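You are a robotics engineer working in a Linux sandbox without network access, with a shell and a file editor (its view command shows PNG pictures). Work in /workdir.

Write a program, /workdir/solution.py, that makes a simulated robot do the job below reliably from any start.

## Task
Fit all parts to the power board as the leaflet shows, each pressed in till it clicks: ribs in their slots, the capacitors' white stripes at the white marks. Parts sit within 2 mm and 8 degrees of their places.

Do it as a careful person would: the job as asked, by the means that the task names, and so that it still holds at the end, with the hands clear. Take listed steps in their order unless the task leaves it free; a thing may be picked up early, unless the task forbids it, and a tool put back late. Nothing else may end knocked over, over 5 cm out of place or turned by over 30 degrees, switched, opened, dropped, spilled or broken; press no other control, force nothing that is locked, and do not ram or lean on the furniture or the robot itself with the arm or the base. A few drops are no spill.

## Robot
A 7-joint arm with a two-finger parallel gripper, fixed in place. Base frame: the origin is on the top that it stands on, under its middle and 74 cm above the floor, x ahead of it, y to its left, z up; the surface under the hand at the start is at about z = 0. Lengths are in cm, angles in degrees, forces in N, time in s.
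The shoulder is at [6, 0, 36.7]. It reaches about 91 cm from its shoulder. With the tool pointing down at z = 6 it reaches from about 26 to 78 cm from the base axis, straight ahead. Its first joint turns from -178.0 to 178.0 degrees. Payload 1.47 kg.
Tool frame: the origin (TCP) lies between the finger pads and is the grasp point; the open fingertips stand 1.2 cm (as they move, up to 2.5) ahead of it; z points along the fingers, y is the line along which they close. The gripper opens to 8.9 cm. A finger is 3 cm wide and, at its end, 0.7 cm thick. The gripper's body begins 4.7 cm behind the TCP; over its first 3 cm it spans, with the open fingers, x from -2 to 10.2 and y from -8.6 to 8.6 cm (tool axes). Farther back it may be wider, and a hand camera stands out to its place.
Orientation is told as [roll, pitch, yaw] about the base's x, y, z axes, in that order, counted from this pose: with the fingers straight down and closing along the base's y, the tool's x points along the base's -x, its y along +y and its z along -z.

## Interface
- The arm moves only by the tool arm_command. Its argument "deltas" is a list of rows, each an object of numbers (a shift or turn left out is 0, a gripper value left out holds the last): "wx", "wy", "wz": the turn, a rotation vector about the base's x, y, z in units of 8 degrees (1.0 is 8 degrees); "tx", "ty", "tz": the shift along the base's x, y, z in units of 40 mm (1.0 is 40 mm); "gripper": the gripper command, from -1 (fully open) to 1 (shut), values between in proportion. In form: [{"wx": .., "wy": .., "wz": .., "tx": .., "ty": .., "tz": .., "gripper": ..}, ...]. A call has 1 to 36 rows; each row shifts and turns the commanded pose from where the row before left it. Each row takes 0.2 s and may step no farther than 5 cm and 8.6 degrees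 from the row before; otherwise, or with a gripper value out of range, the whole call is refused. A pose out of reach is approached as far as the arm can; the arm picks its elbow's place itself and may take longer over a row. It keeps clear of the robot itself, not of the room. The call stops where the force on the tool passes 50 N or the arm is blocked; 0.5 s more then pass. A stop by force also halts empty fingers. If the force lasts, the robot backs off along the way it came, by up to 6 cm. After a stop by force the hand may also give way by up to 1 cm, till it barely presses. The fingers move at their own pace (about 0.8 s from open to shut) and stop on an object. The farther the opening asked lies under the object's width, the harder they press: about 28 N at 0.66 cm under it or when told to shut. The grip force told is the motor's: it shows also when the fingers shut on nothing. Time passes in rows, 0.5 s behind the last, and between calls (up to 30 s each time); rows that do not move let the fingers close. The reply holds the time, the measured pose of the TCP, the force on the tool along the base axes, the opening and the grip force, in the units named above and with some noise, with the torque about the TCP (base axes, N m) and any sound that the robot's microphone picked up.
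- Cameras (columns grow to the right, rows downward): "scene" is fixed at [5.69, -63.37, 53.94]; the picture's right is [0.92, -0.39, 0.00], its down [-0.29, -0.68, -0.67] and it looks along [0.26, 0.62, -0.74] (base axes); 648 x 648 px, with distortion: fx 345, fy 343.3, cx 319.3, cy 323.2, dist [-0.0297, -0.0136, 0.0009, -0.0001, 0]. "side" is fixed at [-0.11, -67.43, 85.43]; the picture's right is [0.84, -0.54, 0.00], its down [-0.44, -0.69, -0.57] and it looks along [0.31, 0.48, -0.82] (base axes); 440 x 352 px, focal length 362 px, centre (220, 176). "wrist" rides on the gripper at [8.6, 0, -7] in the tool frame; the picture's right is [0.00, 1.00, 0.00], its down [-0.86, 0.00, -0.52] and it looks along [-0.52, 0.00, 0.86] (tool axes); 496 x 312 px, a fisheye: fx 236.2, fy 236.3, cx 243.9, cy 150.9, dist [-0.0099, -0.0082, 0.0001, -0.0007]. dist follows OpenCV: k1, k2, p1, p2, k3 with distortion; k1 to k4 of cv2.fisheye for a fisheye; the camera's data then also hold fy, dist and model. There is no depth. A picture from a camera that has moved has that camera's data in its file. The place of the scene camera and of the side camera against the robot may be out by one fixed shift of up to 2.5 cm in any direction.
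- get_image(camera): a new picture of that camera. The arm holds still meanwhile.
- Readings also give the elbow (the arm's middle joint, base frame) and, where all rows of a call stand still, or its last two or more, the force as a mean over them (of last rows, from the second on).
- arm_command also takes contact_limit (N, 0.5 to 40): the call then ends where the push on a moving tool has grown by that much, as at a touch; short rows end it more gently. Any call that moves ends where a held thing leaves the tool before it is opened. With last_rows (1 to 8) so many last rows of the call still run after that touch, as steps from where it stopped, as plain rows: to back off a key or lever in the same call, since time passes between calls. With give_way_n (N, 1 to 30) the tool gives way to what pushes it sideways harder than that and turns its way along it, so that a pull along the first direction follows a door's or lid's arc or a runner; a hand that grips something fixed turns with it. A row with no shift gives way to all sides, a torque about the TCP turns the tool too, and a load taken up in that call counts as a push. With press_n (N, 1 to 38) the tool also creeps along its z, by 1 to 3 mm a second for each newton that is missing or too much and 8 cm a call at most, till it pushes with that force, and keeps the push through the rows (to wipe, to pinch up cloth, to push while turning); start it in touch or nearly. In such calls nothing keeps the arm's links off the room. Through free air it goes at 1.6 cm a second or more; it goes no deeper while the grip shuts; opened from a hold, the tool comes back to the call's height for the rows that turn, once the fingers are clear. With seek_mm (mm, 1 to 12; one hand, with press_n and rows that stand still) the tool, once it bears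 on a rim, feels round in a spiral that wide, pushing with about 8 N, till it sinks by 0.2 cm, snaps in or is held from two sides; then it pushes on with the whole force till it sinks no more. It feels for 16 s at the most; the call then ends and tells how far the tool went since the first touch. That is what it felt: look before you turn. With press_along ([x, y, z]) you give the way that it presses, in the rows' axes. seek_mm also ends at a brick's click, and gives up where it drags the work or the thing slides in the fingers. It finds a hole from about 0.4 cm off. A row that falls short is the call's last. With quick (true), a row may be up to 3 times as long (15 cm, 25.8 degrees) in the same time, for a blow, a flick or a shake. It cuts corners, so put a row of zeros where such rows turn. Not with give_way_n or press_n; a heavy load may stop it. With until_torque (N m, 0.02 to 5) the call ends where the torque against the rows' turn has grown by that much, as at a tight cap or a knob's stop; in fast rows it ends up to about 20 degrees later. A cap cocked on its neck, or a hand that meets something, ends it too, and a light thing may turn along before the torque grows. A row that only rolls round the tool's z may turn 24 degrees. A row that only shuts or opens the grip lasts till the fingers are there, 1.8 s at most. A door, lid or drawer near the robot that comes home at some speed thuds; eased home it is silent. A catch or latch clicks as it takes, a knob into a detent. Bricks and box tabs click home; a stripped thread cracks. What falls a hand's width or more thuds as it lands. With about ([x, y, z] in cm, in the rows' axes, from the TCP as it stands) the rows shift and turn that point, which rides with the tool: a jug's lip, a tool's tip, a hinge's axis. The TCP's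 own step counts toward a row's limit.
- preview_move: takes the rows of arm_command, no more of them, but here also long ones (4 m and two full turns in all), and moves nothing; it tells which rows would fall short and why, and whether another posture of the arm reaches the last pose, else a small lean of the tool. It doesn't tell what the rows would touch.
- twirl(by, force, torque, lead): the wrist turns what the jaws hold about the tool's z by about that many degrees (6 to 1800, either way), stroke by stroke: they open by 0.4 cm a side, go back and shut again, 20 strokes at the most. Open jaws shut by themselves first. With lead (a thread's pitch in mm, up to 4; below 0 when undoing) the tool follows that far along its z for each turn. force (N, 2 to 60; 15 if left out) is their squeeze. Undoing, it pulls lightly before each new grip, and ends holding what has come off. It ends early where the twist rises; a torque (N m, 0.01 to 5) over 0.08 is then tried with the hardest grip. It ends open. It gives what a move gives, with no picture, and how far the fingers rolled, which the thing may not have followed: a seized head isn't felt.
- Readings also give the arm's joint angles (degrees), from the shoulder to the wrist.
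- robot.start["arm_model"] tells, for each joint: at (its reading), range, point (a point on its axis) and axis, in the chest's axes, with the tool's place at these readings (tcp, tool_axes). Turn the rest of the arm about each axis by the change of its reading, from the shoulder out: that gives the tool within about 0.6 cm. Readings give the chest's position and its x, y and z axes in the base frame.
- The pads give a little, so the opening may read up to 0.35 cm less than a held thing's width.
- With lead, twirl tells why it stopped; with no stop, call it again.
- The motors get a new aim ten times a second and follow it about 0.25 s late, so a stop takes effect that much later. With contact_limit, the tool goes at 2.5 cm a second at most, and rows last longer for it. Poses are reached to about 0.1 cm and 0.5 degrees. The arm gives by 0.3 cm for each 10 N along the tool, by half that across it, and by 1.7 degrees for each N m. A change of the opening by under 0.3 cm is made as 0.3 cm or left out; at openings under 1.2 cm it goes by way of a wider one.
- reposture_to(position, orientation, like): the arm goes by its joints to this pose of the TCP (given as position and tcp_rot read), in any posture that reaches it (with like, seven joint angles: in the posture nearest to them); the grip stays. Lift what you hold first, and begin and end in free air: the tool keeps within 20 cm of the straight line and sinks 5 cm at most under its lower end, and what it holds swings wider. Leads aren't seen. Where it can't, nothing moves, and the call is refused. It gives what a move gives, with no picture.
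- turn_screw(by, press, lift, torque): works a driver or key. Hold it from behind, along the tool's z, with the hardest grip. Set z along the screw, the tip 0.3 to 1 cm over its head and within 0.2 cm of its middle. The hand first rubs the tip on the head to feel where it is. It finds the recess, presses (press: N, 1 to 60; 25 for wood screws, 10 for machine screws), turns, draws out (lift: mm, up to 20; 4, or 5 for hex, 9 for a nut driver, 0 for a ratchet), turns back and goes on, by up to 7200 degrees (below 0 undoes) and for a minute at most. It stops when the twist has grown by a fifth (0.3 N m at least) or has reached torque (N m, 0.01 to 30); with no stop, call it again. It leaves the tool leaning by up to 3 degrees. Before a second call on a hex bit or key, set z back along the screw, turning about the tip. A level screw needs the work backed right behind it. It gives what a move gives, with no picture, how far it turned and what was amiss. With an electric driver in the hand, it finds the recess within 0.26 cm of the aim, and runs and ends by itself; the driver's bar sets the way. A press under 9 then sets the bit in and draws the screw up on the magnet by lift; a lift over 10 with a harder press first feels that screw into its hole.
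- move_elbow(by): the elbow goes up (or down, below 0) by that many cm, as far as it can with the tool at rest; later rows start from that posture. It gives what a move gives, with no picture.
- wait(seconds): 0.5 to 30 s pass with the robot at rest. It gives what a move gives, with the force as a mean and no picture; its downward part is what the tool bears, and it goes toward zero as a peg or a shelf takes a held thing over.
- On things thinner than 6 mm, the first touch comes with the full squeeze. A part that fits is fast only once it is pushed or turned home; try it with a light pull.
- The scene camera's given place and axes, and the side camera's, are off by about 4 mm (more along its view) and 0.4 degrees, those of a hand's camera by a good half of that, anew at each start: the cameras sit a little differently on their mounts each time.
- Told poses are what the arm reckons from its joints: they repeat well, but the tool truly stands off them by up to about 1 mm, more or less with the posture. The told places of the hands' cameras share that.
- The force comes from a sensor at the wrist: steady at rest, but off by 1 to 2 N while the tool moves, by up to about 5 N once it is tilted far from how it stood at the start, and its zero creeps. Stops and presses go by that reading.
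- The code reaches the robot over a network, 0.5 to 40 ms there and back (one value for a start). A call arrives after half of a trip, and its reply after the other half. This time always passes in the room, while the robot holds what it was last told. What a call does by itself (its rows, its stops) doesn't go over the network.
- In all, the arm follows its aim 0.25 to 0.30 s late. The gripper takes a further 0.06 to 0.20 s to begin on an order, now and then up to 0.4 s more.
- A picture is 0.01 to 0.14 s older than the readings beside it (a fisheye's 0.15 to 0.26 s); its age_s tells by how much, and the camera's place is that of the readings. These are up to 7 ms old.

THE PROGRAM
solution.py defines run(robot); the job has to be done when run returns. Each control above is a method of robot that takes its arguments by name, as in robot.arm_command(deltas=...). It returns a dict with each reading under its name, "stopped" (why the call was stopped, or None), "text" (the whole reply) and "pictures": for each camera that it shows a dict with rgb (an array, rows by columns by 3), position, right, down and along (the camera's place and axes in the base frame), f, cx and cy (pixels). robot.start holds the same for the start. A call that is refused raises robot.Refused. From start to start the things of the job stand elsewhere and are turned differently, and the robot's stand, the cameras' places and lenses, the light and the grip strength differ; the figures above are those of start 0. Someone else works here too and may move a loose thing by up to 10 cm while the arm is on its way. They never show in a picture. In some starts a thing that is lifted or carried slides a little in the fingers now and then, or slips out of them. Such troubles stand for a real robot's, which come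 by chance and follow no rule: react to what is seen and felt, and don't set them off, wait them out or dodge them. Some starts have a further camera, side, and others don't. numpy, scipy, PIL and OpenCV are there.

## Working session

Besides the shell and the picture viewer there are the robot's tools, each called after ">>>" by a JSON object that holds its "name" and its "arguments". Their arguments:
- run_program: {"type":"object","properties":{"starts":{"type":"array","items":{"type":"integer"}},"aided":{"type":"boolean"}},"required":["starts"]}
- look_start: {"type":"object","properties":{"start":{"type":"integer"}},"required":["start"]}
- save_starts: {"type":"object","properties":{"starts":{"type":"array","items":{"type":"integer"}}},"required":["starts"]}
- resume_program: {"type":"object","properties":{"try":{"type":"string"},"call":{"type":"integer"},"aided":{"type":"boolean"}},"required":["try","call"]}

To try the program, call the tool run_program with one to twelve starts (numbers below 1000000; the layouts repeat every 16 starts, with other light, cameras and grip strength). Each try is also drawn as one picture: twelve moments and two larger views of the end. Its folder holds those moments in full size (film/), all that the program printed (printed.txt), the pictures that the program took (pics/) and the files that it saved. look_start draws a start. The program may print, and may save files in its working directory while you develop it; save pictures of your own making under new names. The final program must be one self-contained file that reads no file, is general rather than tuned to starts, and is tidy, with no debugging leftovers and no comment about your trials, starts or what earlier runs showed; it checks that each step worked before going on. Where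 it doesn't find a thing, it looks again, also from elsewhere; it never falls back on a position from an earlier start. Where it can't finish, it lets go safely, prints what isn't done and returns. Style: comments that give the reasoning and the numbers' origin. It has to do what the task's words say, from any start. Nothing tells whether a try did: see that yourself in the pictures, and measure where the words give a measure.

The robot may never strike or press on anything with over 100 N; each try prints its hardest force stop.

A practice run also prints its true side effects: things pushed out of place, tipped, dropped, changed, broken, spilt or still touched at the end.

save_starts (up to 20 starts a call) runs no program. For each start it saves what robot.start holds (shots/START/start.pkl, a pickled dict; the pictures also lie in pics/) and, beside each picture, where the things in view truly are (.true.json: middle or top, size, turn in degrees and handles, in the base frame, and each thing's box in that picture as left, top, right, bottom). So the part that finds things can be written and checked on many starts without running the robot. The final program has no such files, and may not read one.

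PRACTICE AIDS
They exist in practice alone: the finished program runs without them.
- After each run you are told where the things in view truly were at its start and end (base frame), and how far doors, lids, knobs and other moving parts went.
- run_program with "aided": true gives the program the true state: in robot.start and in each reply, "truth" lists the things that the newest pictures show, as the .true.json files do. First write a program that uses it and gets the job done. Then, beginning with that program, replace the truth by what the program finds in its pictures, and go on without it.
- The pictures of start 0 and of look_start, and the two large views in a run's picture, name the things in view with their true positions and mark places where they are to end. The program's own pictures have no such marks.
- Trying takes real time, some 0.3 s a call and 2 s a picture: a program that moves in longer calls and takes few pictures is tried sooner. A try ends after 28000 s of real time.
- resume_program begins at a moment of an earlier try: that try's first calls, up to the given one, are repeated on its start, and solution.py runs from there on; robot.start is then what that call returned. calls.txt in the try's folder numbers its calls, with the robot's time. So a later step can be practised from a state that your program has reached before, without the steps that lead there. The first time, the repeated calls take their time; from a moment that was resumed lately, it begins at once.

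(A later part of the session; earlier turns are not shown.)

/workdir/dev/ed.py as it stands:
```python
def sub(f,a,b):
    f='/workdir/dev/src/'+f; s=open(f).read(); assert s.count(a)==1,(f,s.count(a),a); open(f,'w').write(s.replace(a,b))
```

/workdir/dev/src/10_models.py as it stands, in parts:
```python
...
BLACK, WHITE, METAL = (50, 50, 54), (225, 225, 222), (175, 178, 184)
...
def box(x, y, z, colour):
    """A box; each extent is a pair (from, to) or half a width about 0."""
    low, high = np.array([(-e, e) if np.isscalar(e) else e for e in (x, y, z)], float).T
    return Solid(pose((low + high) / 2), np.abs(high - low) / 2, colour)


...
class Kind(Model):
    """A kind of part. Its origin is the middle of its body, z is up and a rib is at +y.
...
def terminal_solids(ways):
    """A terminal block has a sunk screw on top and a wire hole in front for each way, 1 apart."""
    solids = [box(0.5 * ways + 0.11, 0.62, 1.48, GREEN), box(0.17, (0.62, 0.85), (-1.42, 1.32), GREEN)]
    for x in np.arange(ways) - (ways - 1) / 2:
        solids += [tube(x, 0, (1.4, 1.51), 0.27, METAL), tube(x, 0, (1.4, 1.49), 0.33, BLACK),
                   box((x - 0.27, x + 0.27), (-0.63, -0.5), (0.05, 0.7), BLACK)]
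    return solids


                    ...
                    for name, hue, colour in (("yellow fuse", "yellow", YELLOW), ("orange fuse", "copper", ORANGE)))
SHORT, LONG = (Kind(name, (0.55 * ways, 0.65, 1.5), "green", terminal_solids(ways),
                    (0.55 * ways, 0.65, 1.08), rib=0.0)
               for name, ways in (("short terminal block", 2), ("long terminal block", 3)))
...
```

```bash
cd /workdir/dev; cat src/50_bench.py src/55_plan.py
```

```text
# ---------------------------------------------------------------------------- bench

# The robot's own stand, its foot and the pole on the stand (from the scene camera).
STAND = [box((-15, 13), (-14, 20), (0, 10), BLACK), tube(6, 0, (0, 30), 7.5, WHITE), tube(-12, 17, (0, 90), 6, BLACK)]
# Places to look over, in the board's frame: along it, and further round where that isn't enough.
ALONG = [(-30, 3, 0), (-11, -7, 0), (11, -7, 0), (30, 3, 0)]
ROUND = [(38, 14, 0), (25, -22, 0), (0, -25, 0), (-30, -22, 0), (-38, 16, 0)]


def across(a, b):
    return np.linalg.norm(np.subtract(a, b)[..., :2], axis=-1)


class Bench:
    """What is known of the table and the things on it."""

    def __init__(self, arm, eye):
        self.arm, self.eye = arm, eye
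        self.places, self.leaflets, self.wall = {}, [], []
        self.parts, self.blobs, self.examined = [], [], []
        self.table = self.bare = None       # masks over PLAN

    def solids(self, without=None):
        """What may hide a thing in a picture."""
        fixtures = [moved(fixture.solids, T) for fixture, T in self.places.items() if fixture is not without]
        parts = [moved(part.kind.solids, part.T) for part in self.parts if part is not without]
        return sum(fixtures + parts, STAND[:1] + self.leaflets)

    def room(self, without=()):
        """What the hand must keep clear of. Till the leaflets are found they may be anywhere."""
        if not self.wall:
            return Room(STAND + [tube(6, 0, (0, 27), 95, WHITE)])
        fixtures = [moved(fixture.hull, T) for fixture, T in self.places.items()]
        parts = [moved(part.kind.solids, part.T) for part in self.parts if part not in without]
        blobs = [blob.solid for blob in self.blobs if blob.real and blob not in without]
        return Room(sum(fixtures + parts, STAND + self.leaflets + self.wall + blobs))

    def loose(self):
        return [part for part in self.parts if not part.socket]

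    def set_board(self, T):
        self.places[BOARD] = T
        for part in self.parts:
            if part.socket:
                part.T = T @ part.socket.seat

    def nest_at(self, place, kinds):
        """The kind and seat of a nest or socket at a place, for one of these kinds."""
        for fixture, T in self.places.items():
            for socket in fixture.sockets:
                if socket.kind in kinds and across((T @ socket.seat)[:3, 3], place) < 1.3:
                    return socket.kind, T @ socket.seat
        return None, None

    def find_board(self):
        """Swing round the robot, nearest first, till a picture shows the board."""
        shoulder, room = self.arm.chain.shoulder, self.room()
        here = heading(self.arm.tool[:3, 3] - shoulder)
        for radius in (38, 52):
            for azimuth in sorted(range(-105, 106, 35), key=lambda a: abs(a - here)):
                place = shoulder * [1, 1, 0] + turn(Z, azimuth) @ X * radius
                view = self.eye.overlook(place, room, furthest=48)
                view.gain = TABLE[1] / np.percentile(view.rgb[..., 1], 70)
                board, _, agreement = find_fixture(BOARD, [view], across(PLAN, place) < 28)
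                if agreement > 0.38:        # the board gives 0.5 and more, other things under 0.3
                    self.eye.gain = table_gain([view], board)
                    return board
        raise Trouble("the board isn't to be seen")

    def survey(self, widely=False):
        """Look over the table from above, forget what was loose and find it all anew."""
        board, room = self.places[BOARD] if self.places else self.find_board(), self.room()
        places = carry(board, ALONG + ROUND * widely)
        if across(places[0], self.arm.tool[:3, 3]) > across(places[-1], self.arm.tool[:3, 3]):
            places = places[::-1]
        views = [self.eye.overlook(place, room) for place in places]
        self.eye.gain = table_gain(views, board)
        for view in views:
            view.gain = self.eye.gain
        self.parts, self.examined = [part for part in self.parts if part.socket], []
        self.find_fixtures(views, board)
        self.map_table(views)
        self.blobs = self.sightings(views, board[:3, 3], 55)
        board, close, room = self.places[BOARD], [], self.room()
        for x in (-5, 5, 5, -5):
            close.append(self.eye.look_at(carry(board, (x, 0, 3)), room, close, distances=(22, 27)))
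        self.set_board(self.eye.calibrate(close, board, self.solids(without=BOARD)))
        for view in views + close:
            view.T = view.told @ self.eye.mount
        self.blobs = self.sightings(views + close, board[:3, 3], 55)
        for block in (CARD_BLOCK, RING_BLOCK):
            if block in self.places:
                self.examine_block(block)

    def find_fixtures(self, views, board):
        fitted = [solid for part in self.parts for solid in moved(part.kind.solids, part.T)]
        nearest = sorted(views, key=lambda view: apart(view.T, board)[0])[:2]
        fit, agreement = fit_fixture(BOARD, nearest, board, fitted)
        if agreement < 0.3:
            elsewhere, _, better = find_fixture(BOARD, views, across(PLAN, board[:3, 3]) < 15)
            fit.T = elsewhere if better > agreement else fit.T
        self.places = {}
        self.set_board(board := levelled(fit.T))
        leaflets = [T for T, contrast in find_leaflets(views, board) if contrast > 0.2]
        self.leaflets = [solid for T in leaflets for solid in moved(LEAFLET, T)]
        # The leaflets stand with their backs to a wall.
        back = max([carry(inverse(board), T[:3, 3])[1] for T in leaflets] + [12]) + 19.5
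        self.wall = moved([box(110, (back, back + 8), (0, 90), WHITE)], board)
        x, y, _ = np.moveaxis(carry(inverse(board), PLAN), -1, 0)
        beside = (np.abs(x) < 45) & (y > -28) & (y < 18) & ((np.abs(x) > 18) | (y < -13))
        for block in (RING_BLOCK, CARD_BLOCK):
            T, likeness, agreement = find_fixture(block, views, beside, self.solids())
            if likeness + agreement > 0.65:
                self.places[block] = T
                beside &= across(PLAN, T[:3, 3]) > 12

    def map_table(self, views):
        """Bare table has the table's hue, in light or shade; the table is the hull of that."""
        plan, seen = plan_view(views, 0)
        ratio = np.log((blur(plan, 1) + 1) / TABLE)
        self.bare = ~grow(~(seen & (np.ptp(ratio, axis=-1) < 0.12) & (np.abs(ratio.mean(-1) + 0.2) < 0.6)), 2)
        regions, _ = ndimage.label(self.bare)
        sizes = np.bincount(regions.ravel()) * PLAN_CELL ** 2
        self.bare &= sizes[regions] > 150
        self.table = np.zeros(self.bare.shape, np.uint8)
        if self.bare.any():
            cv2.fillConvexPoly(self.table, cv2.convexHull(cv2.findNonZero(np.uint8(self.bare))), 1)

    def sightings(self, views, centre, radius):
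        def unreadable(hue):
            return self.leaflets + (moved(BOARD.frame, self.places[BOARD]) if hue == "black" else [])

        return [blob for blob in sightings(views, self.solids(), unreadable, centre, radius)
                if across(blob.place, centre) < radius - 1
                and self.table[tuple(np.clip((blob.place[:2] + PLAN_SPAN) / PLAN_CELL, 0, len(PLAN) - 1).astype(int))]]

    def examine_block(self, block):
        views, room, centre = [], self.room(), carry(self.places[block], 2 * Z)
        for _ in range(3):
            views.append(self.eye.look_at(centre, room, views, distances=(21, 26, 31)))
        self.places[block] = levelled(fit_fixture(block, views, self.places[block], self.solids(without=block))[0].T)
        self.digest(views, centre, 14)
        self.places[block] = levelled(fit_fixture(block, views, self.places[block], self.solids(without=block))[0].T)

    def examine(self, place):
        """Look at a place from three sides, and from more while a part there is in doubt."""
        self.examined.append(place)
        views, room, axis = [], self.room(), None
        for count in range(1, 7):
            views.append(self.eye.look_at(place, room, views, axis=axis))
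            if count >= 3:
                self.digest(views[-4:], place, 9)
                there = [part for part in self.loose() if across(part.T[:3, 3], place) < 2.5]
                unknown = [blob for blob in self.blobs if blob.real and across(blob.place, place) < 2.5]
                if all(part.sure for part in there) and (there or not unknown or count > 3):
                    break
                axis = there[0].T[:3, 2] if there and lean(there[0].T[:3, 2]) > 45 else None

    def digest(self, views, centre, radius):
        """Bring what is known round a place up to date with close views of it."""
        for part in self.loose():
            if across(part.T[:3, 3], centre) < radius - 1:
                fit = self.refit(part, views, 0.5) if part.sure else None
                if fit is None or fit.share > FITS and fit.shown > 4 or apart(fit.T, part.T)[0] > 0.7:
                    self.parts.remove(part)
                elif fit.share < FITS:
                    part.T = fit.T
        tried = []
        for _ in range(3):
            blobs, found = self.sightings(views, centre, radius), []
            for blob in blobs:
                blob.real = blob.strength > (0.36 if blob.hue == "black" else 0.15)     # seen close, parts give more
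                if blob.real and all(across(blob.place, place) > 2 for place in tried):
                    part = self.make_out(blob, views)
                    tried.append(blob.place if part is None else part.T[:3, 3])
                    if part is not None:
                        self.parts.append(part)
                        found.append(part)
            for part in found:      # each fits better once its neighbours are known
                part.T = self.refit(part, views, 0.3).T
            if not found:
                break
        self.blobs = blobs + [blob for blob in self.blobs if across(blob.place, centre) > radius - 1
                              and all(across(blob.place, part.T[:3, 3]) > 2 for part in self.loose())]

    def make_out(self, blob, views):
        """The part that a blob is, or None. A nest there says what to try first."""
        kinds, others = [kind for kind in KINDS if kind.hue == blob.hue], self.solids()
        views = [view for view in views if view.inside(view.project(blob.place), 25)]
        if len(views) < 2:
            return None
        nested, seat = self.nest_at(blob.place, kinds)
        readings = [recognise(views, [nested], [(nested, seat)], others)] if nested else []
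        for way in (Outline, Match):
            if not any(share < FITS for _, share in readings):
                readings.append(recognise(views, kinds, rough_guesses(views, kinds, blob.place, others, way), others))
        part, share = min(readings, key=lambda reading: reading[1])
        apart_from_all = all(apart(part.T, other.T)[0] > 1.2 for other in self.parts)
        return part if share < FITS + 0.07 and apart_from_all else None

    def refit(self, part, views, doubt):
        """Fit a part that is within about doubt cm of its pose; level, if it rests flat."""
        matches = watching(views, part.kind, part.T, self.solids(without=part), 0.06, doubt + 0.2)
        prior = belief(doubt * np.array([1, 1, 1, 15, 15, 15]))
        if not matches:
            return Fit(part.T, 0 * prior, np.zeros(6))
        fit = align(matches, part.T, (1, 1, 0.5, 0, 0, 0), (part.T, prior))
        _, seat = self.nest_at(fit.T[:3, 3], [part.kind])
        level = steadied(part.kind, fit.T, 0 if seat is None else seat[2, 3] - part.kind.half[2])
        return fit if level is None else align(matches, level, (0, 0, 0), (level, FLAT + belief([1, 1, 1, 9, 9, 9])))

    def spots(self, room, count=3):
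        """Places on the bare table, with room round them, that the arm reaches with ease."""
        free = self.bare & (room.height(PLAN) == 0)
        space = ndimage.distance_transform_edt(free) * PLAN_CELL
        costs = np.abs(across(PLAN, self.arm.chain.shoulder) - 46) / 10 + np.maximum(8 - space, 0) / 2
        costs += across(PLAN, self.places[BOARD][:3, 3]) / 40 + 100 * (space < 3.5)
        spots = []
        while len(spots) < count and costs.min() < 100:
            spots.append((PLAN.reshape(-1, 3)[costs.argmin()], costs.min()))
            costs[across(PLAN, spots[-1][0]) < 10] = 100
        return spots


# ------------------------------------------------------------------------- planning

@functools.lru_cache(maxsize=None)
def grasps_of(kind):
    """The ways to hold a kind of part: the tool's poses in its frame, the widths, and costs.

    Both pads must bear, well inside their edges, on the widest thing between them. A wide
    patch near the part's middle holds best; pins and blades are a last resort.
    """
    points, found = skin(kind.solids, 0.2), []
    for closing, first, extra in ((X, Z, 0), (Z, X, 1.5), (Y, Z, 0))[:3 - (kind is CAPACITOR)]:
        for angle in range(0, 360, 15):
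            ahead = turn(closing, angle) @ first
            R = np.array([np.cross(closing, ahead), closing, ahead]).T
            x, y, z = (points @ R).T
            for side, deep in itertools.product(np.linspace(-1.2, 1.2, 5), np.arange(-1.5, 2.2, 0.2)):
                within = np.minimum(np.minimum(1.5 - np.abs(x - side), deep - z), z - deep + 3.8)
                if within.max() < 0.2:
                    continue
                faces = y[within > -0.12].min(), y[within > -0.12].max()
                patches = [np.c_[x, z][(within > 0.15) & (np.abs(y - face) < 0.04)] for face in faces]
                if min(map(len, patches)) < 4:
                    continue
                hold, middles = min(np.sqrt(p.var(0).sum()) for p in patches), [p.mean(0) for p in patches]
                if hold > 0.22 and across(*middles) < 0.6:
                    width, middle = faces[1] - faces[0], np.mean(middles, 0)
                    G = pose(R @ (side, np.mean(faces), deep - tip_reach(width)), R)
                    cost = extra + 0.6 / hold + 0.2 * np.linalg.norm(middle) + 0.4 * abs(side - middle[0])
                    found += [(G @ pose(yaw=flip), round(width, 1), cost) for flip in (0, 180)]
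    return tuple(np.array(column) for column in zip(*found))


def roll_of(part):
    """The turn about its axis that brings a lying capacitor's y up."""
    return pose(yaw=heading(part.T[2, :2]) - 90 if part.kind is CAPACITOR else 0)


def grasps_on(part):
    """A capacitor is round: lying, it's held about level; on end, from any side."""
    G, widths, costs = grasps_of(part.kind)
    if part.kind is not CAPACITOR:
        return G, widths, costs
    if abs(part.T[2, 2]) < 0.9:
        spins = [(roll_of(part) @ pose(yaw=yaw), abs(yaw) / 20) for yaw in (0, -20, 20)]
    else:
        steep = G[:, 2, 2] * np.sign(part.T[2, 2]) < (-0.8 if part.T[2, 2] > 0 else -0.4)
        G, widths, costs = G[steep], widths[steep], costs[steep]
        spins = [(pose(yaw=yaw), 0) for yaw in range(0, 180, 15)]
    return (np.vstack([spin @ G for spin, _ in spins]), np.tile(widths, len(spins)),
            np.hstack([costs + extra for _, extra in spins]))


MARGINS, TIGHTNESS = (0, 0.1, 0.25, 0.4, 0.6), (1e3, 2.5, 0.9, 0.3, 0)      # cm, and what each costs


def opening_for(width, margin):
    return width + 2 * margin + 0.3


def margins_at(room, tools, widths):
    """The widest margin that the hand keeps at each pose, opened by as much; 0 for none."""
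    kept = np.zeros(len(tools))
    for width in np.unique(widths):
        left = np.flatnonzero(widths == width)
        for margin in MARGINS[1:]:
            left = left[room.takes_hand(tools[left], width, opening_for(width, margin), margin)]
            kept[left] = margin
    return kept


def way_out(tool):
    """The steepest way up along which the pads keep their distance from a part's sides."""
    return unit(Z - tool[2, 1] * tool[:3, 1])


class Goal:
    """Where a part is to go: on the table or into a fixture's socket. final: to be pressed home."""

    def __init__(self, T, cost=0.0, fixture=None, socket=None, final=False):
        self.T, self.cost, self.fixture, self.socket, self.final = T, cost, fixture, socket, final


class Move:
    """A grasp G (the tool in the part's frame) with its margin, and the goal that it serves."""

    def __init__(self, cost, part, G, width, margin, goal):
        self.cost, self.part, self.G, self.width, self.margin, self.goal = cost, part, G, width, margin, goal


class Planner:
    """Chooses grasps and goals. failed: tool poses at which a grasp has gone wrong."""

    def __init__(self, bench):
        self.bench, self.chain, self.failed = bench, bench.arm.chain, []

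    def effort(self, tool, room):
        posture, cost = self.chain.best(tool, room, step=8.0)
        if posture is not None and posture[3] > 130:    # a folded arm must also be able to rise
            cost = max(cost, self.chain.best(shifted(tool, 5 * Z), room, step=8.0)[1])
        return cost / 2

    def next_move(self, part, socket, without=()):
        """Into the socket if it stands upright; else stand it up; else lay it where that can be done."""
        room = self.bench.room(without=(part, *without))
        seat = self.bench.places[BOARD] @ socket.seat
        seats = [Goal(seat @ pose(yaw=yaw), 0, BOARD, socket, True) for yaw in (0, 180)[:1 + part.kind.twofold]]
        move = self.choose(part, seats, room, steepest=31) if lean(part.T[:3, 2]) < 20 else None
        if move is None:
            move = self.choose(part, self.stands(part, room), room, base=4)
        return self.lay_aside(part, room) if move is None or move.cost > 13 and self.lay_aside(part, room) else move

    def lay_aside(self, part, room):
        moves = [self.choose(part, goals, room, base=8) for goals in self.beds(part, room)]
        return min(filter(None, moves), key=lambda move: move.cost, default=None)

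    def stands(self, part, room):
        """Places to stand a part up. A capacitor is too unsteady on its pins without a ring round it."""
        if part.kind is not CAPACITOR:
            return [Goal(pose(spot + part.kind.half[2] * Z, yaw=yaw), cost / 2)
                    for spot, cost in self.bench.spots(room) for yaw in range(0, 360, 30)]
        goals = []
        for fixture, place in self.bench.places.items():
            for socket in fixture.sockets:
                seat = place @ socket.seat
                empty = room.height(seat[:3, 3], 1.0) < seat[2, 3] - 1 and across(seat[:3, 3], part.T[:3, 3]) > 1
                if socket.kind is CAPACITOR and empty:
                    above = min(self.effort(pose(seat[:3, 3] + 3 * Z, turn(Z, yaw) @ DOWN), room) for yaw in (0, 120, 240))
                    cost = min(above, 5) + 4 * (fixture is BOARD)
                    goals += [Goal(seat @ pose(yaw=yaw), cost, fixture, socket) for yaw in range(0, 360, 24)]
        return goals

    def beds(self, part, room):
        """For each side that a part can lie on, places where a leaning hand can take it up."""
        spots, points = self.bench.spots(room), skin(part.kind.solids, 1.0)
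        sides = [(turn(X, 90), 0), (turn(X, -90), 1.5 * (part.kind.rib is not None)), (turn(Y, 90), 1.5), (turn(Y, -90), 1.5)]
        for R, extra in sides[:2] if part.kind in (CHOKE, CONTROL, DRIVER) else sides:
            goals, height = [], -(points @ R[2]).min()
            for (spot, cost), yaw in itertools.product(spots, range(0, 360, 45)):
                T = pose(spot + height * Z, turn(Z, yaw) @ R)
                leaning = pose(spot + 3 * Z, turn(Z, heading(-T[:3, 2])) @ turn(Y, -58) @ DOWN)
                goals.append(Goal(T @ inverse(roll_of(part)), extra + cost / 2 + self.effort(leaning, room)))
            yield goals

    def choose(self, part, goals, room, steepest=70, base=0):
        """The cheapest move to one of the goals (which all lean alike), or None."""
        if not goals:
            return None
        G, widths, costs = grasps_on(part)
        leans = [lean(-(T @ G)[:, :3, 2]) for T in (part.T, goals[0].T)]
        able = (leans[0] < 70) & (leans[1] < steepest) & (np.abs((part.T @ G)[:, 2, 1]) < 0.65)
        costs = base + costs + (leans[0] / 60) ** 2 + (leans[1] / 10 if steepest < 45 else (leans[1] / 45) ** 2)
        G, widths, costs = G[able], widths[able], costs[able]
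        tools = part.T @ G
        margins = margins_at(room, tools, widths)
        for n in np.flatnonzero((margins > 0) & (np.abs(tools[:, 2, 1]) > 0.1)):
            path = line(tools[n], shifted(tools[n], 3 * way_out(tools[n])), 1.0)
            margins[n] = min(margins[n], margins_at(room, path, np.full(len(path), widths[n])).min())
        costs += np.interp(margins, MARGINS, TIGHTNESS)
        for tool in self.failed:
            near = np.linalg.norm(tools[:, :3, 3] - tool[:3, 3], axis=1) < 2.5
            costs += 2 * (near & (np.einsum("nij,ij->n", tools[:, :3, :3], tool[:3, :3]) > 2.88))
        # Grasps that point the same way cost the arm about the same.
        ways = np.unique(np.round(G[:, :3, :3], 2).reshape(-1, 9) + 0.0, axis=0, return_inverse=True)[1].ravel()
        for way in np.unique(ways[margins > 0]):
            same = np.flatnonzero(ways == way)
            costs[same] += self.effort(tools[same[costs[same].argmin()]], room)
        best = Move(100, *[None] * 5)
        for goal in sorted(goals, key=lambda goal: goal.cost):
            left, tried = np.flatnonzero(costs + goal.cost < best.cost), set()
            totals = costs[left] + goal.cost + np.interp(margins_at(room, goal.T @ G[left], widths[left]), MARGINS, TIGHTNESS)
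            for total, n in sorted(zip(totals, left)):
                if total < best.cost and ways[n] not in tried:
                    tried.add(ways[n])
                    total += self.effort(goal.T @ G[n], room)
                    if total < best.cost:
                        best = Move(total, part, G[n], widths[n], margins[n], goal)
        return best if best.part else None
```

```bash
cd /workdir/dev; cat src/60_hand.py src/70_job.py xlog.py lg.py build.py ed.py
```

```text
# ------------------------------------------------------------------------- handling

class Changed(Trouble):
    """The things aren't as they were believed to be; the table must be looked over again."""


class Hand:
    """Takes, carries, sets down and presses. hold: the held part's pose in the tool frame."""

    def __init__(self, bench):
        self.bench, self.arm, self.eye = bench, bench.arm, bench.eye
        self.part = self.hold = self.width = None

    def take(self, move):
        arm, bench, part = self.arm, self.bench, move.part
        tool = part.T @ move.G
        tips = carry(tool, hand_points(2.0, 2.0)[0])[:, 2].min()
        rise = max(3, carry(part.T, part.kind.corners)[..., 2].max() + 1 - tips) * way_out(tool)
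        arm.opening = opening_for(move.width, move.margin)
        arm.travel(shifted(tool, rise), bench.room())
        # A last look: it may have been moved meanwhile.
        fit = bench.refit(part, [self.eye.snap()], 0.12)
        if fit.share > FITS + 0.12 or apart(fit.T, part.T)[0] > 0.6:
            raise Changed(f"the {part.kind.name} isn't where it was")
        tool, part.T = shifted(tool, (fit.T - part.T)[:3, 3] * [1, 1, 0]), fit.T
        arm.must(arm.glide(shifted(tool, 0.8 * rise), rest=1))
        part.sure = False
        if arm.glide(tool, pace=0.5, contact_limit=6, rest=1):
            raise Trouble("the fingers met something")
        arm.settle(tool)
        arm.set_opening(0)
        if abs(arm.width - move.width) > 0.3 + 0.03 * move.width:
            raise Trouble(f"the grip is {arm.width:.2f} wide, not {move.width:.2f}")
        # The pads centre it and square it up; what is off in their plane stays so.
        planned, axis = inverse(move.G), move.G[2, :3] * (part.kind is CAPACITOR)
        off = offset(inverse(arm.tool) @ part.T, planned)
        bench.parts.remove(part)
        self.part, self.width = part, arm.width
        self.set_hold(nudged(planned, off * [1, 0, 1, 0, 1, 0] + np.r_[0, 0, 0, axis * (axis @ off[3:])]))
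        if arm.glide(shifted(arm.aim, 2.4 * Z), pace=0.4, contact_limit=14, rest=1):
            raise Trouble("it doesn't come up freely")
        self.check_hold(self.eye.snap())

    def set_hold(self, hold):
        self.hold, self.arm.load = hold, carry(hold, skin(self.part.kind.solids, 0.8))

    def check_hold(self, view):
        """See how the part sits in the fingers: it can shift and tip in the pads' plane."""
        kind, T, axes = self.part.kind, self.arm.tool @ self.hold, self.arm.tool[:3, :3]
        if self.arm.width < 0.5 * self.width:
            raise Changed(f"the {kind.name} has slipped out")
        others, spin = self.bench.solids(), 3 if kind is CAPACITOR else 0.7
        fit = align(watching([view], kind, T, others, 0.05, 0.6), T, (2, 1, 1, 0.5, 0, 0, 0, 0),
                    (T, belief([0.2, 0.03, 0.2, 0.7, 3, spin], axes)))
        self.set_hold(inverse(self.arm.tool) @ fit.T)
        return fit

    def check_socket(self, view, goal):
        """The goal as this picture shows it, which cancels the arm's own error at this posture."""
        place, at = self.bench.places[goal.fixture], goal.socket.floor[:3, 3]
        near = Model(goal.fixture.frame + [solid for socket in goal.fixture.sockets
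                                           if across(socket.floor[:3, 3], at) < 7.5 for solid in socket.solids])
        others = self.bench.solids(without=goal.fixture) + moved(self.part.kind.solids, self.arm.tool @ self.hold)
        match = Match(view, near, place, others, slack=0.5)
        fit = align([match], place, (1, 1, 0.5, 0, 0, 0), (place, belief([0.15, 0.15, 0.03, 0.05, 0.05, 0.3])), True)
        T = fit.T @ inverse(place) @ goal.T
        return pose([*T[:2, 3], goal.T[2, 3]], T[:3, :3]), fit

    def approach(self, goal):
        """Bring the part to just over its goal; gives the goal's pose as seen from there."""
        arm, room = self.arm, self.bench.room()
        rim = goal.socket.kind.depth if goal.socket else 0
        arm.travel(shifted(goal.T, (rim + 1.3) * Z) @ inverse(self.hold), room)
        for _ in range(3):
            view, before = self.eye.snap(), self.hold
            self.check_hold(view)
            T = self.check_socket(view, goal)[0] if goal.socket else goal.T
            if not room.takes_hand((T @ inverse(self.hold))[None], self.width, self.width + 0.4, 0)[0]:
                raise Trouble("the way it sits in the fingers leaves them no room")
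            shift, tip = apart(self.hold, before)
            if shift < 0.25 and tip < 4:
                break
            arm.must(arm.glide(shifted(T, (rim + 1.3) * Z) @ inverse(self.hold), rest=1))
        over = shifted(T, (rim + 0.45) * Z) @ inverse(self.hold)
        arm.must(arm.glide(over, pace=0.5, rest=1))
        arm.settle(over)
        return T

    def height_over(self, T):
        return (self.arm.tool @ self.hold)[2, 3] - T[2, 3]

    def set_down(self, goal):
        """Lower the part on to the table or into a nest till it touches, and let go."""
        arm = self.arm
        for attempt in range(3):
            T = self.approach(goal)
            bias = arm.force[2]
            arm.glide(shifted(T, -0.6 * Z) @ inverse(self.hold), pace=0.15, contact_limit=3)
            rim = goal.socket.kind.depth if goal.socket else 0
            if goal.socket and self.height_over(T) > rim - 0.4:
                arm.press(bias + 9, seek_mm=3 + attempt)
                arm.press(bias + 1)
            if self.height_over(T) < max(rim - 0.4, 0.45):
                break
            arm.must(arm.glide(shifted(arm.aim, 1.5 * Z), pace=0.5))
        else:
            raise Trouble("it doesn't go down there")
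        part = self.part
        part.T, part.sure = T, goal.T[2, 2] > 0.9 and part.kind is not CAPACITOR
        self.let_go()
        self.bench.parts.append(part)

    def let_go(self):
        """Open as far as there is room, and rise."""
        arm = self.arm
        margin = margins_at(self.bench.room(), arm.tool[None], np.round([arm.width], 1))[0]
        arm.set_opening(opening_for(arm.width, margin))
        self.part = arm.load = None
        arm.glide(shifted(arm.aim, 3.5 * way_out(arm.tool)), pace=0.8, rest=1)

    def insert(self, goal):
        """Into the board's socket, and home."""
        arm, part, depth = self.arm, self.part, self.part.kind.depth
        for attempt in range(3):
            T = self.approach(goal)
            bias, firm = arm.force[2], 0.7 * arm.grip       # it slides in the fingers at about the grip's force
            clicked = self.push(bias + 9)
            if not clicked and self.height_over(T) > depth - 0.15:
                clicked = self.push(bias + 13, seek_mm=3 + attempt)
            clicked = clicked or self.push(bias + firm)
            if not clicked and self.height_over(T) > depth - 0.3:
                clicked = self.push(bias + firm, seek_mm=3 + attempt)
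            arm.press(bias + 1)
            if not clicked:
                self.check_hold(self.eye.snap())
            if clicked or self.height_over(T) < max(depth - 0.3, 0.7):
                break
            arm.must(arm.glide(shifted(arm.aim, (depth + 1.3 - self.height_over(T)) * Z), pace=0.5))
        else:
            raise Trouble("it doesn't find its way in")
        part.T, part.socket = self.bench.places[BOARD] @ goal.socket.seat, goal.socket
        self.let_go()
        self.bench.parts.append(part)
        return clicked or self.press_home(part)

    def push(self, force, **options):
        self.arm.press(force, **options)
        return "snap" in self.arm.heard or "click" in self.arm.heard

    def press_home(self, part):
        """Press on its top with the shut fingertips; a card's edge must lie across their seam."""
        arm, room = self.arm, self.bench.room(without=[part])
        top = carry(part.T, part.kind.half[2] * Z)
        yaws = (90, 270, 60, 120, 240, 300) if part.kind in (CONTROL, DRIVER) else range(0, 360, 30)
        tools = np.array([pose(top + tip_reach(0) * Z, part.T[:3, :3] @ turn(Z, yaw) @ DOWN) for yaw in yaws])
        costs = np.interp(margins_at(room, tools, np.zeros(len(tools))), MARGINS, TIGHTNESS)
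        costs += [arm.chain.best(tool, room, arm.joints)[1] for tool in tools]
        tool = tools[costs.argmin()]
        arm.set_opening(0)
        arm.travel(shifted(tool, 1.6 * Z), self.bench.room())
        arm.settle(shifted(tool, 1.6 * Z))
        bias = arm.force[2]
        clicked = any(self.push(bias + force) for force in (12, 24, 32, 38))
        arm.press(bias + 1)
        height = arm.tool[2, 3] - tool[2, 3]
        arm.glide(shifted(arm.aim, 3 * Z), pace=0.8, rest=1)
        return clicked or height < 0.2


# ------------------------------------------------------------------------------ job

class Job:
    def __init__(self, robot):
        self.arm = Arm(robot)
        self.bench = Bench(self.arm, Eye(self.arm))
        self.planner, self.hand = Planner(self.bench), Hand(self.bench)

    def choose(self, socket):
        """The best move towards filling a socket. It looks on while what it knows is awkward."""
        bench, kind = self.bench, socket.kind
        while True:
            parts = [part for part in bench.loose() if part.kind is kind]
            moves = list(filter(None, (self.planner.next_move(part, socket) for part in parts)))
            move = min(moves, key=lambda m: m.cost + 2 * (not m.part.sure), default=None)
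            blobs = [blob for blob in bench.blobs if blob.hue == kind.hue
                     and all(across(blob.place, place) > 3 for place in bench.examined)]
            if move and not move.part.sure and all(across(move.part.T[:3, 3], p) > 1 for p in bench.examined[-1:]):
                bench.examine(move.part.T[:3, 3])
            elif move:
                return move
            elif blobs:
                centre = bench.places[BOARD][:3, 3]
                bench.examine(max(blobs, key=lambda b: b.strength - across(b.place, centre) / 100).place)
            elif parts:
                return self.make_room(parts, socket)
            else:
                raise Changed(f"no {kind.name} is to be seen")

    def make_room(self, parts, socket):
        """A move that takes a neighbour out of the way of one of these parts."""
        bench = self.bench
        for part in parts:
            place = part.T[:3, 3]
            move = self.planner.next_move(part, socket, [b for b in bench.blobs if across(b.place, place) < 6])
            if move:
                return move
            for other in sorted(bench.loose(), key=lambda other: across(other.T[:3, 3], place))[1:]:
                if across(other.T[:3, 3], place) < 9 and self.planner.next_move(part, socket, [other]):
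                    move = self.planner.lay_aside(other, bench.room(without=[other]))
                    if move:
                        return move
        raise Trouble(f"the fingers can't get at the {socket.kind.name}")

    def fill(self, socket):
        """Move after move till the socket holds its part."""
        bench, hand = self.bench, self.hand
        for _ in range(12):
            move = None
            try:
                move = self.choose(socket)
                hand.take(move)
                if move.goal.final:
                    if hand.insert(move.goal):
                        return True
                    raise Trouble("it didn't click")
                hand.set_down(move.goal)
                bench.examined.append(np.full(3, 1e3))
            except Trouble as trouble:
                print(f"{socket.kind.name}: {trouble}")
                if move:
                    self.planner.failed.append(move.part.T @ move.G)
                self.recover(isinstance(trouble, Changed))
        return False

    def recover(self, changed):
        hand, arm = self.hand, self.arm
        hand.let_go()
        self.bench.survey(widely=True)

    def run(self):
        self.bench.survey()
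        for socket in BOARD.sockets:
            if not self.fill(socket):
                print("Not done:", socket.kind.name)
                break
        self.arm.glide(shifted(self.arm.aim, 10 * Z))
import pickle, time, traceback, sys
np.set_printoptions(suppress=True,precision=2,linewidth=200)
LOG=[]; ST={'reply':{},'job':None,'truth':[],'t0':time.time()}
def desc(T): return '%s%s'%(np.round(T[:3,3],2),np.round(Rotation.from_matrix(T[:3,:3]).as_euler('xyz',degrees=True),1))
def say(*a): print('%4.0f'%ST['reply'].get('time_s',0),*a,flush=True)
_note=Arm.note
def note(self,reply): ST['reply']={k:v for k,v in reply.items() if k not in('pictures','truth')}; _note(self,reply)
Arm.note=note
def state():
    j=ST['job']; b=j.bench; h=j.hand
    return dict(places={f.name:T for f,T in b.places.items()},parts=[(p.kind.name,p.T,p.sure,p.socket and BOARD.sockets.index(p.socket)) for p in b.parts],
      blobs=[(x.hue,x.place,x.strength,x.real) for x in b.blobs],held=h.part and h.part.kind.name,hold=h.hold,mount=b.eye.mount,gain=b.eye.gain,leaflets=[s.T for s in b.leaflets],wall=b.wall and b.wall[0].T,tool=j.arm.tool,joints=j.arm.joints)
def _logged(self):
    o=self.arm.robot.get_image(camera="wrist"); p=o["pictures"]["wrist"]; ST['truth']=o.get('truth',[])
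    names=[f.name for f in traceback.extract_stack()[-6:-1]]
    q=dict(p); q['rgb']=cv2.imencode('.png',p['rgb'])[1]
    LOG.append(('/'.join(names),q,ST['reply'],ST['truth'],state()))
    view=View(p,self.mount,self.gain); w=self.arm.width
    view.hand=moved(finger_solids(w,w)+bulk_solids(w)[:5],self.arm.tool); view.n=len(LOG)-1
    return view
Eye.snap=_logged
def terr(kind,T,axes=np.eye(3)):
    c=[t for t in ST['truth'] if t['name']==kind.name]
    if not c: return ''
    tr=min(c,key=lambda t:np.linalg.norm(T[:3,3]-t['centre'])); mid=carry(T,(0,.1*(kind.rib is not None),0))
    ya=(heading(T[:3,0])-tr['yaw']+180)%360-180
    if kind.twofold: ya=(ya+90)%180-90
    return 'ERR%s tilt %.0f/%d yaw %.0f'%((mid-tr['centre'])@axes,lean(T[:3,2]),tr['tilt'],ya)
def wrap(cls,name,before=None,after=None):
    f=getattr(cls,name)
    def g(self,*a,**k):
        s=before(self,*a,**k) if before else None
        r=f(self,*a,**k)
        if after: after(self,r,s,*a,**k)
        return r
    setattr(cls,name,g)
def dm(m):
    t0,t1=m.part.T@m.G,m.goal.T@m.G
    return '%s at %s cost %.1f w %.1f mg %.2f lean %.0f->%.0f %s %s'%(m.part.kind.name,m.part.T[:3,3].round(0),m.cost,m.width,m.margin,lean(-t0[:3,2]),lean(-t1[:3,2]),m.goal.fixture.name[-10:] if m.goal.fixture else 'table','FINAL' if m.goal.final else 'up' if m.goal.T[2,2]>.9 else 'lying')
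wrap(Hand,'take',lambda s,m:say('TAKE',dm(m)),lambda s,r,b,m:say('  took w %.2f grip %.0f'%(s.arm.width,s.arm.grip)))
wrap(Bench,'refit',None,lambda s,r,b,p,v,d:len(v)==1 and say('  hover #%d sh %.2f e %.2f moved %s'%(v[0].n,r.share,r.edges,r.T[:3,3]-p.T[:3,3]),terr(p.kind,r.T)))
wrap(Hand,'check_hold',lambda s,v:s.hold,lambda s,r,b,v:say('  hold #%d sh %.2f e %.2f d %s'%(v.n,r.share,r.edges,(offset(s.hold,b)*[1,1,1,57,57,57])[[0,2,4,5]]),terr(s.part.kind,s.arm.tool@s.hold)))
def _cs(s,r,b,v,g): ST['T']=r[0]; say('  socket d %s e %.2f'%(r[0][:2,3]-g.T[:2,3],r[1].edges))
wrap(Hand,'check_socket',None,_cs)
def _pr(s,r,b,force,**k):
    h=ST['job'].hand; T=ST.get('T')
    if force>3 or s.heard or r: say('  press %.0f%s'%(force,' seek' if k else ''),'f',s.force.round(0),'off',(s.tool@h.hold)[:3,3]-T[:3,3] if h.part else s.tool[:3,3],s.heard,r or '',[l for l in ST['reply']['text'].splitlines() if 'seek' in l.lower() or 'felt' in l or 'sank' in l][:1] if k else '')
wrap(Arm,'press',None,_pr)
wrap(Hand,'let_go',lambda s:s.part and say('  let go at',(s.arm.tool@s.hold)[:3,3],'f',s.arm.force.round(0)))
def _ex(s,r,b,place):
    say('EXAMINE',np.round(place),'#%d-%d'%(b,len(LOG)-1),' | '.join('%s%s %s'%(p.kind.name[:5],'' if p.sure else '?',terr(p.kind,p.T)) for p in s.loose() if across(p.T[:3,3],place)<3),[(x.hue[:3],round(float(x.strength),2)) for x in s.blobs if x.real and across(x.place,place)<8])
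wrap(Bench,'examine',lambda s,p:len(LOG),_ex)
wrap(Bench,'survey',None,lambda s,r,b,**k:say('SURVEY #%d'%len(LOG),'mount',desc(s.eye.mount),[desc(T) for T in s.places.values()],[p.kind.name[:3]+'?'*(not p.sure) for p in s.loose()],'real %.0f'%(time.time()-ST['t0'])))
def run(robot):
    ST['job']=j=Job(robot); ST['t0']=time.time()
    try: j.run()
    except BaseException: print(traceback.format_exc()[-1500:])
    finally:
        say('END fitted',sum(bool(p.socket) for p in j.bench.parts),'real %.0f'%(time.time()-ST['t0']))
        pickle.dump(LOG,open('log.pkl','wb')); pickle.dump((j.bench.bare,j.bench.table),open('table.pkl','wb'))
from t_util import *
from fake import Fake
KN={k.name:k for k in KINDS}
_c={}
def L(run):
    if run not in _c: _c[run]=pickle.load(open('/workdir/runs/%s/log.pkl'%run,'rb'))
    return _c[run]
def view(run,n,mount=None):
    tag,p,reply,truth,st=L(run)[n]; p=dict(p); p['rgb']=cv2.imdecode(p['rgb'],1)
    v=View(p,st['mount'] if mount is None else mount,st['gain']); w=reply['gripper_width']
    v.hand=moved(finger_solids(w,w)+bulk_solids(w)[:5],st['tool']); v.tag,v.truth,v.st,v.reply,v.n=tag,truth,st,reply,n
    return v
_r=None
def bench(run,n):
    st=L(run)[n][4]; r=Fake(0,st['joints']); a=Arm(r); e=Eye(a); b=Bench(a,e); e.gain,e.mount=st['gain'],st['mount']
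    a.tool=a.aim=st['tool']; a.width=L(run)[n][2]['gripper_width']
    b.places={f:st['places'][f.name] for f in(BOARD,RING_BLOCK,CARD_BLOCK) if f.name in st['places']}
    b.leaflets=[Solid(T,s.half,s.colour) for T,s in zip(st['leaflets'],LEAFLET*2)]; b.wall=[Solid(st['wall'],(110,4,45),WHITE)] if len(st['wall']) else []
    for name,T,sure,so in st['parts']:
        p=Part(KN[name],T,sure); p.socket=None if so is None else BOARD.sockets[so]; b.parts.append(p)
    for h,pl,s,real in st['blobs']:
        x=Blob(h,pl,s); x.real=real; b.blobs.append(x)
    try: b.bare,b.table=pickle.load(open('/workdir/runs/%s/table.pkl'%run,'rb'))
    except Exception: pass
    return b
def near(v,kind,T):
    c=[t for t in v.truth if t['name']==kind.name]
    return min(c,key=lambda t:np.linalg.norm(T[:3,3]-t['centre'])) if c else None
def mid(kind,T): return carry(T,(0,.1*(kind.rib is not None),0))
def trueT(v,kind,T):
    "T with the true centre (and true yaw if upright)"
    t=near(v,kind,T); R=T[:3,:3]
    if t['tilt']<=1:
        y=t['yaw']
        if kind.twofold and abs((heading(T[:3,0])-y+180)%360-180)>90: y+=180
        R=turn(Z,y)
    return pose(np.array(t['centre'])-R@(0,.1*(kind.rib is not None),0),R)
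def crop(v,c,r=60,sc=3):
    u,w=v.project(c).astype(int); im=cv2.copyMakeBorder(v.image.clip(0,255).astype(np.uint8),r,r,r,r,0)[max(w,0):max(w,0)+2*r,max(u,0):max(u,0)+2*r,::-1]
    return cv2.resize(im,None,fx=sc,fy=sc,interpolation=cv2.INTER_CUBIC)
def M(ims,cols=2,sc=1): mont(ims,'/workdir/v/m.png',cols,sc)
import glob,sys
src=''.join(open(f).read() for f in sorted(glob.glob('/workdir/dev/src/*.py')))
open('/workdir/dev/sol.py','w').write(src)
if len(sys.argv)>1:
    extra=''.join('\n\n'+open(f).read() for f in sys.argv[1:] if f!='final')
    open('/workdir/solution.py','w').write(src+extra)
def sub(f,a,b):
    f='/workdir/dev/src/'+f; s=open(f).read(); assert s.count(a)==1,(f,s.count(a),a); open(f,'w').write(s.replace(a,b))
```

```bash
cd /workdir/dev; cat > /tmp/e.py <<'E'
from ed import sub
sub('10_models.py','box((x - 0.27, x + 0.27), (-0.63, -0.5), (0.05, 0.7), BLACK)','box((x - 0.29, x + 0.29), (-0.63, -0.5), (0.08, 0.84), BLACK)')
sub('10_models.py','''Kind(name, (0.55 * ways, 0.65, 1.5), "green", terminal_solids(ways),
                    (0.55 * ways, 0.65, 1.08), rib=0.0)''','''Kind(name, (0.5 * ways + 0.12, 0.65, 1.5), "green", terminal_solids(ways),
                    (0.5 * ways + 0.12, 0.65, 1.08), rib=0.0)''')
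E
PYTHONPATH=. python3 /tmp/e.py; python3 build.py; cat t_util.py fake.py; ls /workdir/runs; cut -c1-220 /workdir/runs/013_start1/printed.txt | head -60
```

```text
import sys; sys.path.insert(0,'/workdir/dev')
from sol import *
import sol, pickle, time
from mont import mont
np.set_printoptions(suppress=True,precision=3,linewidth=200)
def he(x): return pose(x[:3],Rotation.from_rotvec(np.array(x[3:6])*.01).as_matrix())
def show(m,T,sc=3):
    m.compare(T); d,f=m.render(m.model,T); p=m.paint(f)
    e=np.clip(128+2*(m.image-p)*m.visible[...,None],0,255)
    o=np.hstack([m.image,p*(0.6+.4*m.visible[...,None]),e]).clip(0,255).astype(np.uint8)[...,::-1]
    return cv2.resize(o,None,fx=sc*m.step,fy=sc*m.step,interpolation=cv2.INTER_CUBIC)
def desc(T): return '%s rot %s'%(np.round(T[:3,3],2),np.round(Rotation.from_matrix(T[:3,:3]).as_euler('xyz',degrees=True),1))
def resid(m,model,T):
    m.model=model
    d,f=m.render(model,T); p=m.paint(f)
    return ((m.image-p)*m.visible[...,None])
def fitp(make,p,ms,Ts,its=5,h=.04,verbose=True,hp=False):
    """make(**p)->Model ; ms matches ; Ts pose per match (fixed)"""
    keys=list(p); p=dict(p)
    for it in range(its):
        mod=make(**p)
        for m,T in zip(ms,Ts): m.model=mod; m.compare(T)
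        def R(q):
            mod=make(**q); r=[resid(m,mod,T) for m,T in zip(ms,Ts)]
            if hp: r=[e-blur(e,3) for e in r]
            return np.concatenate([e.reshape(-1,3) for e in r])
        r=R(p); w=np.repeat(1/(1+np.sum(r**2,1)/(3*30.**2)),3); cost=np.mean(np.log1p(np.sum(r**2,1)/(3*30.**2)))
        J=np.stack([(R({**p,k:p[k]+h})-R({**p,k:p[k]-h})).ravel()/(2*h) for k in keys],1)
        H=(J.T*w)@J; s=-np.linalg.solve(H+np.eye(len(keys))*1e5,(J.T*w)@r.ravel())*1.5
        s=s.clip(-.15,.15)
        for k,v in zip(keys,s): p[k]+=v
    if verbose: print('%.4f'%cost,{k:round(float(v),3) for k,v in p.items()},'last step %.3f'%np.abs(s).max())
    return p
CAMT=pose((8.6,0,-7),np.array([[0,1,0],[-.8568,0,-.5156],[-.5156,0,.8568]]).T)
def openfingers(v):
    return moved([box(1.6,(s*4.3,s*5.9),(-3,1.4),BLACK) for s in(-1,1)],v.told@inverse(CAMT))
def views15(tag):
    L=pickle.load(open('/workdir/runs/003_start15/log.pkl','rb')); M=he(np.load('/workdir/dev/he15.npy'))
    V=[View(l[1],M,.85) for l in L if l[0] in tag]
    for v in V: v.hand=openfingers(v)
    return V
def loadviews(path,tags=None,M=np.eye(4),gain=1.):
    out=[]
    for l in pickle.load(open('/workdir/runs/'+path,'rb')):
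        if tags is None or l[0] in tags:
            v=View(l[1],M,gain); w=l[2]['gripper_width']; tool=v.told@inverse(CAMERA)
            v.hand=moved(finger_solids(w,w)+bulk_solids(w)[:5],tool); v.truth=l[3] if len(l)>3 else []; v.tag=l[0]; out.append(v)
    return out
from t_util import *
class Fake:
    class Refused(Exception): pass
    def __init__(s,n=0,q=None):
        s.start=pickle.load(open('/workdir/shots/%d/start.pkl'%n,'rb')); s.c=Chain(s.start); s.q=np.array(s.start['joint angles'] if q is None else q,float)
        s.T=s.c.forward(s.q[None])[0][0]; s.w=8.88; s.t=0; s.start={**s.start,**s.reply()}; s.calls=[]
    def reply(s):
        return {'position':s.T[:3,3].tolist(),'tcp_rot':Rotation.from_matrix(s.T[:3,:3]@DOWN).as_euler('xyz',degrees=True).tolist(),'joint angles':s.q.tolist(),'gripper_width':s.w,'grip_force':0,'contact_force':[0,0,0],'text':'','stopped':None,'time_s':s.t}
    def arm_command(s,deltas,**k):
        for r in deltas:
            st=np.array([r.get(x,0) for x in('tx','ty','tz','wx','wy','wz')])*np.repeat([4,np.radians(8)],3)
            s.T=nudged(s.T,st); s.w=8.88*(1-r['gripper'])/2; s.t+=.2
            if st.any():
                q=s.c.postures(s.T,1.)
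                if len(q): s.q=q[np.sum((q-s.q)**2,1).argmin()]
                else: print('fake: unreachable row')
        s.t+=.5; s.calls.append('rows%d'%len(deltas)); return s.reply()
    def reposture_to(s,position,orientation,like):
        s.t+=.75+np.abs(s.q-like).max()/50; s.q=np.array(like); s.T=s.c.forward(s.q[None])[0][0]; s.calls.append('swing'); return s.reply()
def bench(run,q=None):
    info=pickle.load(open('/workdir/runs/%s/info.pkl'%run,'rb')); r=Fake(0,q); a=Arm(r); e=Eye(a); b=Bench(a,e)
    e.gain,e.mount=info['gain'],info['mount']
    b.places={f:info['places'][f.name] for f in(BOARD,RING_BLOCK,CARD_BLOCK) if f.name in info['places']}
    b.leaflets=[Solid(T,s.half,s.colour) for T,s in zip(info['leaflets'],LEAFLET*2)]; b.wall=[Solid(info['wall'],(110,4,45),WHITE)]
    return b,info
002_start0
003_start15
004_start11
004_start15
005_start15
006_start15
007_start15
008_start15
009_start1
009_start12
009_start14
009_start2
009_start6
009_start9
010_start12
011_start1
011_start3
011_start6
011_start9
012_start1
012_start3
012_start6
012_start9
013_start1
013_start12
013_start6
  91 SURVEY #17 mount [-0.35  0.09 -0.28][-0.2  0.1  0.2] ['[ 24.73 -23.49  -0.  ][   0.1   -0.1 -135.2]', '[38.73 -2.16 -0.  ][   0.     0.  -136.1]', '[  7.37 -42.57  -0.  ][   0.     0.  -112.3]'] ['dri', 'con', 'ora'
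  91 TAKE capacitor at [49.  1.  1.] cost 9.4 w 3.0 mg 0.25 lean 60->30 ring nests up
 117   hover #17 sh 0.51 e 0.59 moved [ 0.12 -0.02 -0.  ] ERR[ 0.12 -0.07 -0.02] tilt 90/90 yaw 2
 123   hold #18 sh 0.72 e 0.55 d [-0.24  0.21 -5.38 -1.72] ERR[ 0.02 -0.02 -0.37] tilt 85/90 yaw 0
 123   took w 2.95 grip 28
 130   hold #19 sh 0.60 e 0.70 d [ 0.04 -0.03  3.26  1.48] ERR[-0.23 -0.03  0.03] tilt 3/5 yaw 4
 130   socket d [ 0.08 -0.01] e 0.71
 134   let go at [46.16 -3.74  4.31] f [0. 1. 0.]
 148 EXAMINE [46. -4.  3.] #20-22 capac ERR[-0.09 -0.05 -0.02] tilt 24/25 yaw 1 []
 148 TAKE capacitor at [45. -4.  4.] cost 6.1 w 3.0 mg 0.60 lean 6->30 ring nests up
 165   hover #23 sh 0.37 e 0.66 moved [-0.02 -0.07 -0.02] ERR[-0.11 -0.12 -0.04] tilt 25/25 yaw 3
 172   hold #24 sh 0.54 e 0.62 d [-0.21  0.17 -1.13 -2.06] ERR[-0.34 -0.13 -0.15] tilt 24/26 yaw 5
 172   took w 2.95 grip 28
 176   hold #25 sh 0.51 e 0.73 d [ 0.08 -0.1   0.38  1.64] ERR[-0.37  0.01  0.04] tilt 1/2 yaw 4
 176   socket d [ 0.07 -0.09] e 0.78
 186   press 8 seek f [-1.  0.  6.] off [-0.47  0.17  0.04]  stopped in row 6: it sank and bears again, or is held from two sides; the commanded pose is now the measured one ['stopped in row 6: it sank and bears again, o
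 188   let go at [42.62 -6.55  3.44] f [0. 1. 1.]
 203 EXAMINE [43. -7.  3.] #26-28 capac ERR[-0.13 -0.07 -0.03] tilt 12/13 yaw 2 []
 203 TAKE capacitor at [43. -6.  3.] cost 3.3 w 3.0 mg 0.60 lean 12->0 board FINAL
 212   hover #29 sh 0.18 e 0.87 moved [ 0.08 -0.08 -0.08] ERR[-0.05 -0.15 -0.11] tilt 12/13 yaw 3
 219   hold #30 sh 0.23 e 0.89 d [-0.25  0.13 -1.48 -0.52] ERR[ 0.06 -0.39 -0.18] tilt 13/13 yaw 3
 219   took w 2.99 grip 28
 228   hold #31 sh 0.30 e 0.83 d [ 0.19 -0.21 -0.4  -0.03] ERR[-0.09  0.12 -0.04] tilt 1/1 yaw 3
 228   socket d [-0.    0.09] e 0.38
 230   hold #32 sh 0.28 e 0.82 d [ 0.04 -0.03  0.07  0.84] ERR[-0.15  0.14  0.01] tilt 0/2 yaw 3
 230   socket d [-0.01  0.05] e 0.38
 233   press 9 f [-1.  2.  3.] off [-0.04  0.19  0.69]   
 235   press 19 f [-2.  2. 16.] off [-0.03  0.2   0.45]   
 237   hold #33 sh 0.37 e 0.81 d [-0.31  0.18 -1.62 -0.69] ERR[-0.2   0.38 -0.2 ] tilt 1/2 yaw 3
 237   let go at [ 34.5  -19.82   5.2 ] f [ 2. -1.  2.]
 245   press 12 f [-0.  0.  8.] off [ 34.69 -20.52  10.32]   
 246   press 24 f [-3.  0. 21.] off [ 34.65 -20.58   9.83] heard: snap  
 250 TAKE capacitor at [47.  5.  1.] cost 8.6 w 3.0 mg 0.60 lean 45->45 ring nests up
 262   hover #34 sh 0.45 e 0.78 moved [-0.16 -0.02 -0.44] ERR[-0.18 -0.2  -0.48] tilt 90/90 yaw -1
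 268   hold #35 sh 0.68 e 0.39 d [ -0.21   0.31 -11.19   1.09] ERR[-0.17 -0.14 -0.85] tilt 79/90 yaw 7
 268   took w 2.99 grip 28
 275   hold #36 sh 0.50 e 0.58 d [ 0.09  0.04 -2.81 -0.18] ERR[-0.75 -0.31 -0.05] tilt 3/12 yaw -5
 275   socket d [ 0.02 -0.09] e 0.64
 295   press 8 seek f [-0.  0.  7.] off [-0.03  0.14  0.81]   []
 297   let go at [45.97 -3.65  4.2 ] f [3. 1. 1.]
 312 EXAMINE [46. -4.  3.] #37-39 capac ERR[-0.17 -0.13 -0.04] tilt 62/62 yaw -2 []
 312 TAKE capacitor at [45. -4.  3.] cost 7.5 w 3.0 mg 0.60 lean 17->45 ring nests up
 326   hover #40 sh 0.44 e 0.78 moved [-0.04  0.05  0.12] ERR[-0.21 -0.09  0.08] tilt 62/62 yaw -4
 334   hold #41 sh 0.70 e 0.51 d [-0.32  0.31  3.06  0.45] ERR[-0.25 -0.23 -0.28] tilt 65/63 yaw -6
 334   took w 2.95 grip 27
 340   hold #42 sh 0.53 e 0.75 d [ 0.01  0.12 -1.5  -0.31] ERR[-0.44 -0.37  0.08] tilt 2/2 yaw -8
 340   socket d [ 0.03 -0.04] e 0.57
 351   press 8 seek f [-0.  1.  6.] off [-0.47 -0.26  0.11]  stopped in row 6: it sank and bears again, or is held from two sides; the commanded pose is now the measured one ['stopped in row 6: it sank and bears again, o
 353   let go at [45.62 -4.02  3.52] f [0. 1. 0.]
 370 EXAMINE [46. -4.  3.] #43-45 capac ERR[-0.11 -0.16  0.04] tilt 0/0 yaw 0 []
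 370 TAKE capacitor at [46. -4.  3.] cost 2.4 w 3.0 mg 0.60 lean 0->0 board FINAL
 377   hover #46 sh 0.31 e 0.81 moved [-0.14  0.04 -0.1 ] ERR[-0.25 -0.12 -0.05] tilt 0/0 yaw -2
 384   hold #47 sh 0.28 e 0.76 d [-0.13  0.03  0.11 -3.47] ERR[-0.29 -0.09 -0.11] tilt 1/1 yaw 0
 384   took w 2.95 grip 28
 392   hold #48 sh 0.31 e 0.84 d [-0.07  0.03  0.23 -0.12] ERR[-0.2  -0.34 -0.09] tilt 1/1 yaw -0
 392   socket d [-0.01 -0.02] e 0.64
 395   press 8 f [-1. -0.  4.] off [-0.01 -0.14  0.8 ]   
 397   press 19 f [-2. -0. 14.] off [-0.09 -0.22  0.38]   
 399   hold #49 sh 0.20 e 0.84 d [ 0.04  0.01 -0.06  0.1 ] ERR[-0.16 -0.25 -0.09] tilt 1/1 yaw -0
 399   let go at [ 31.54 -23.55   5.31] f [ 2. -1.  2.]
```

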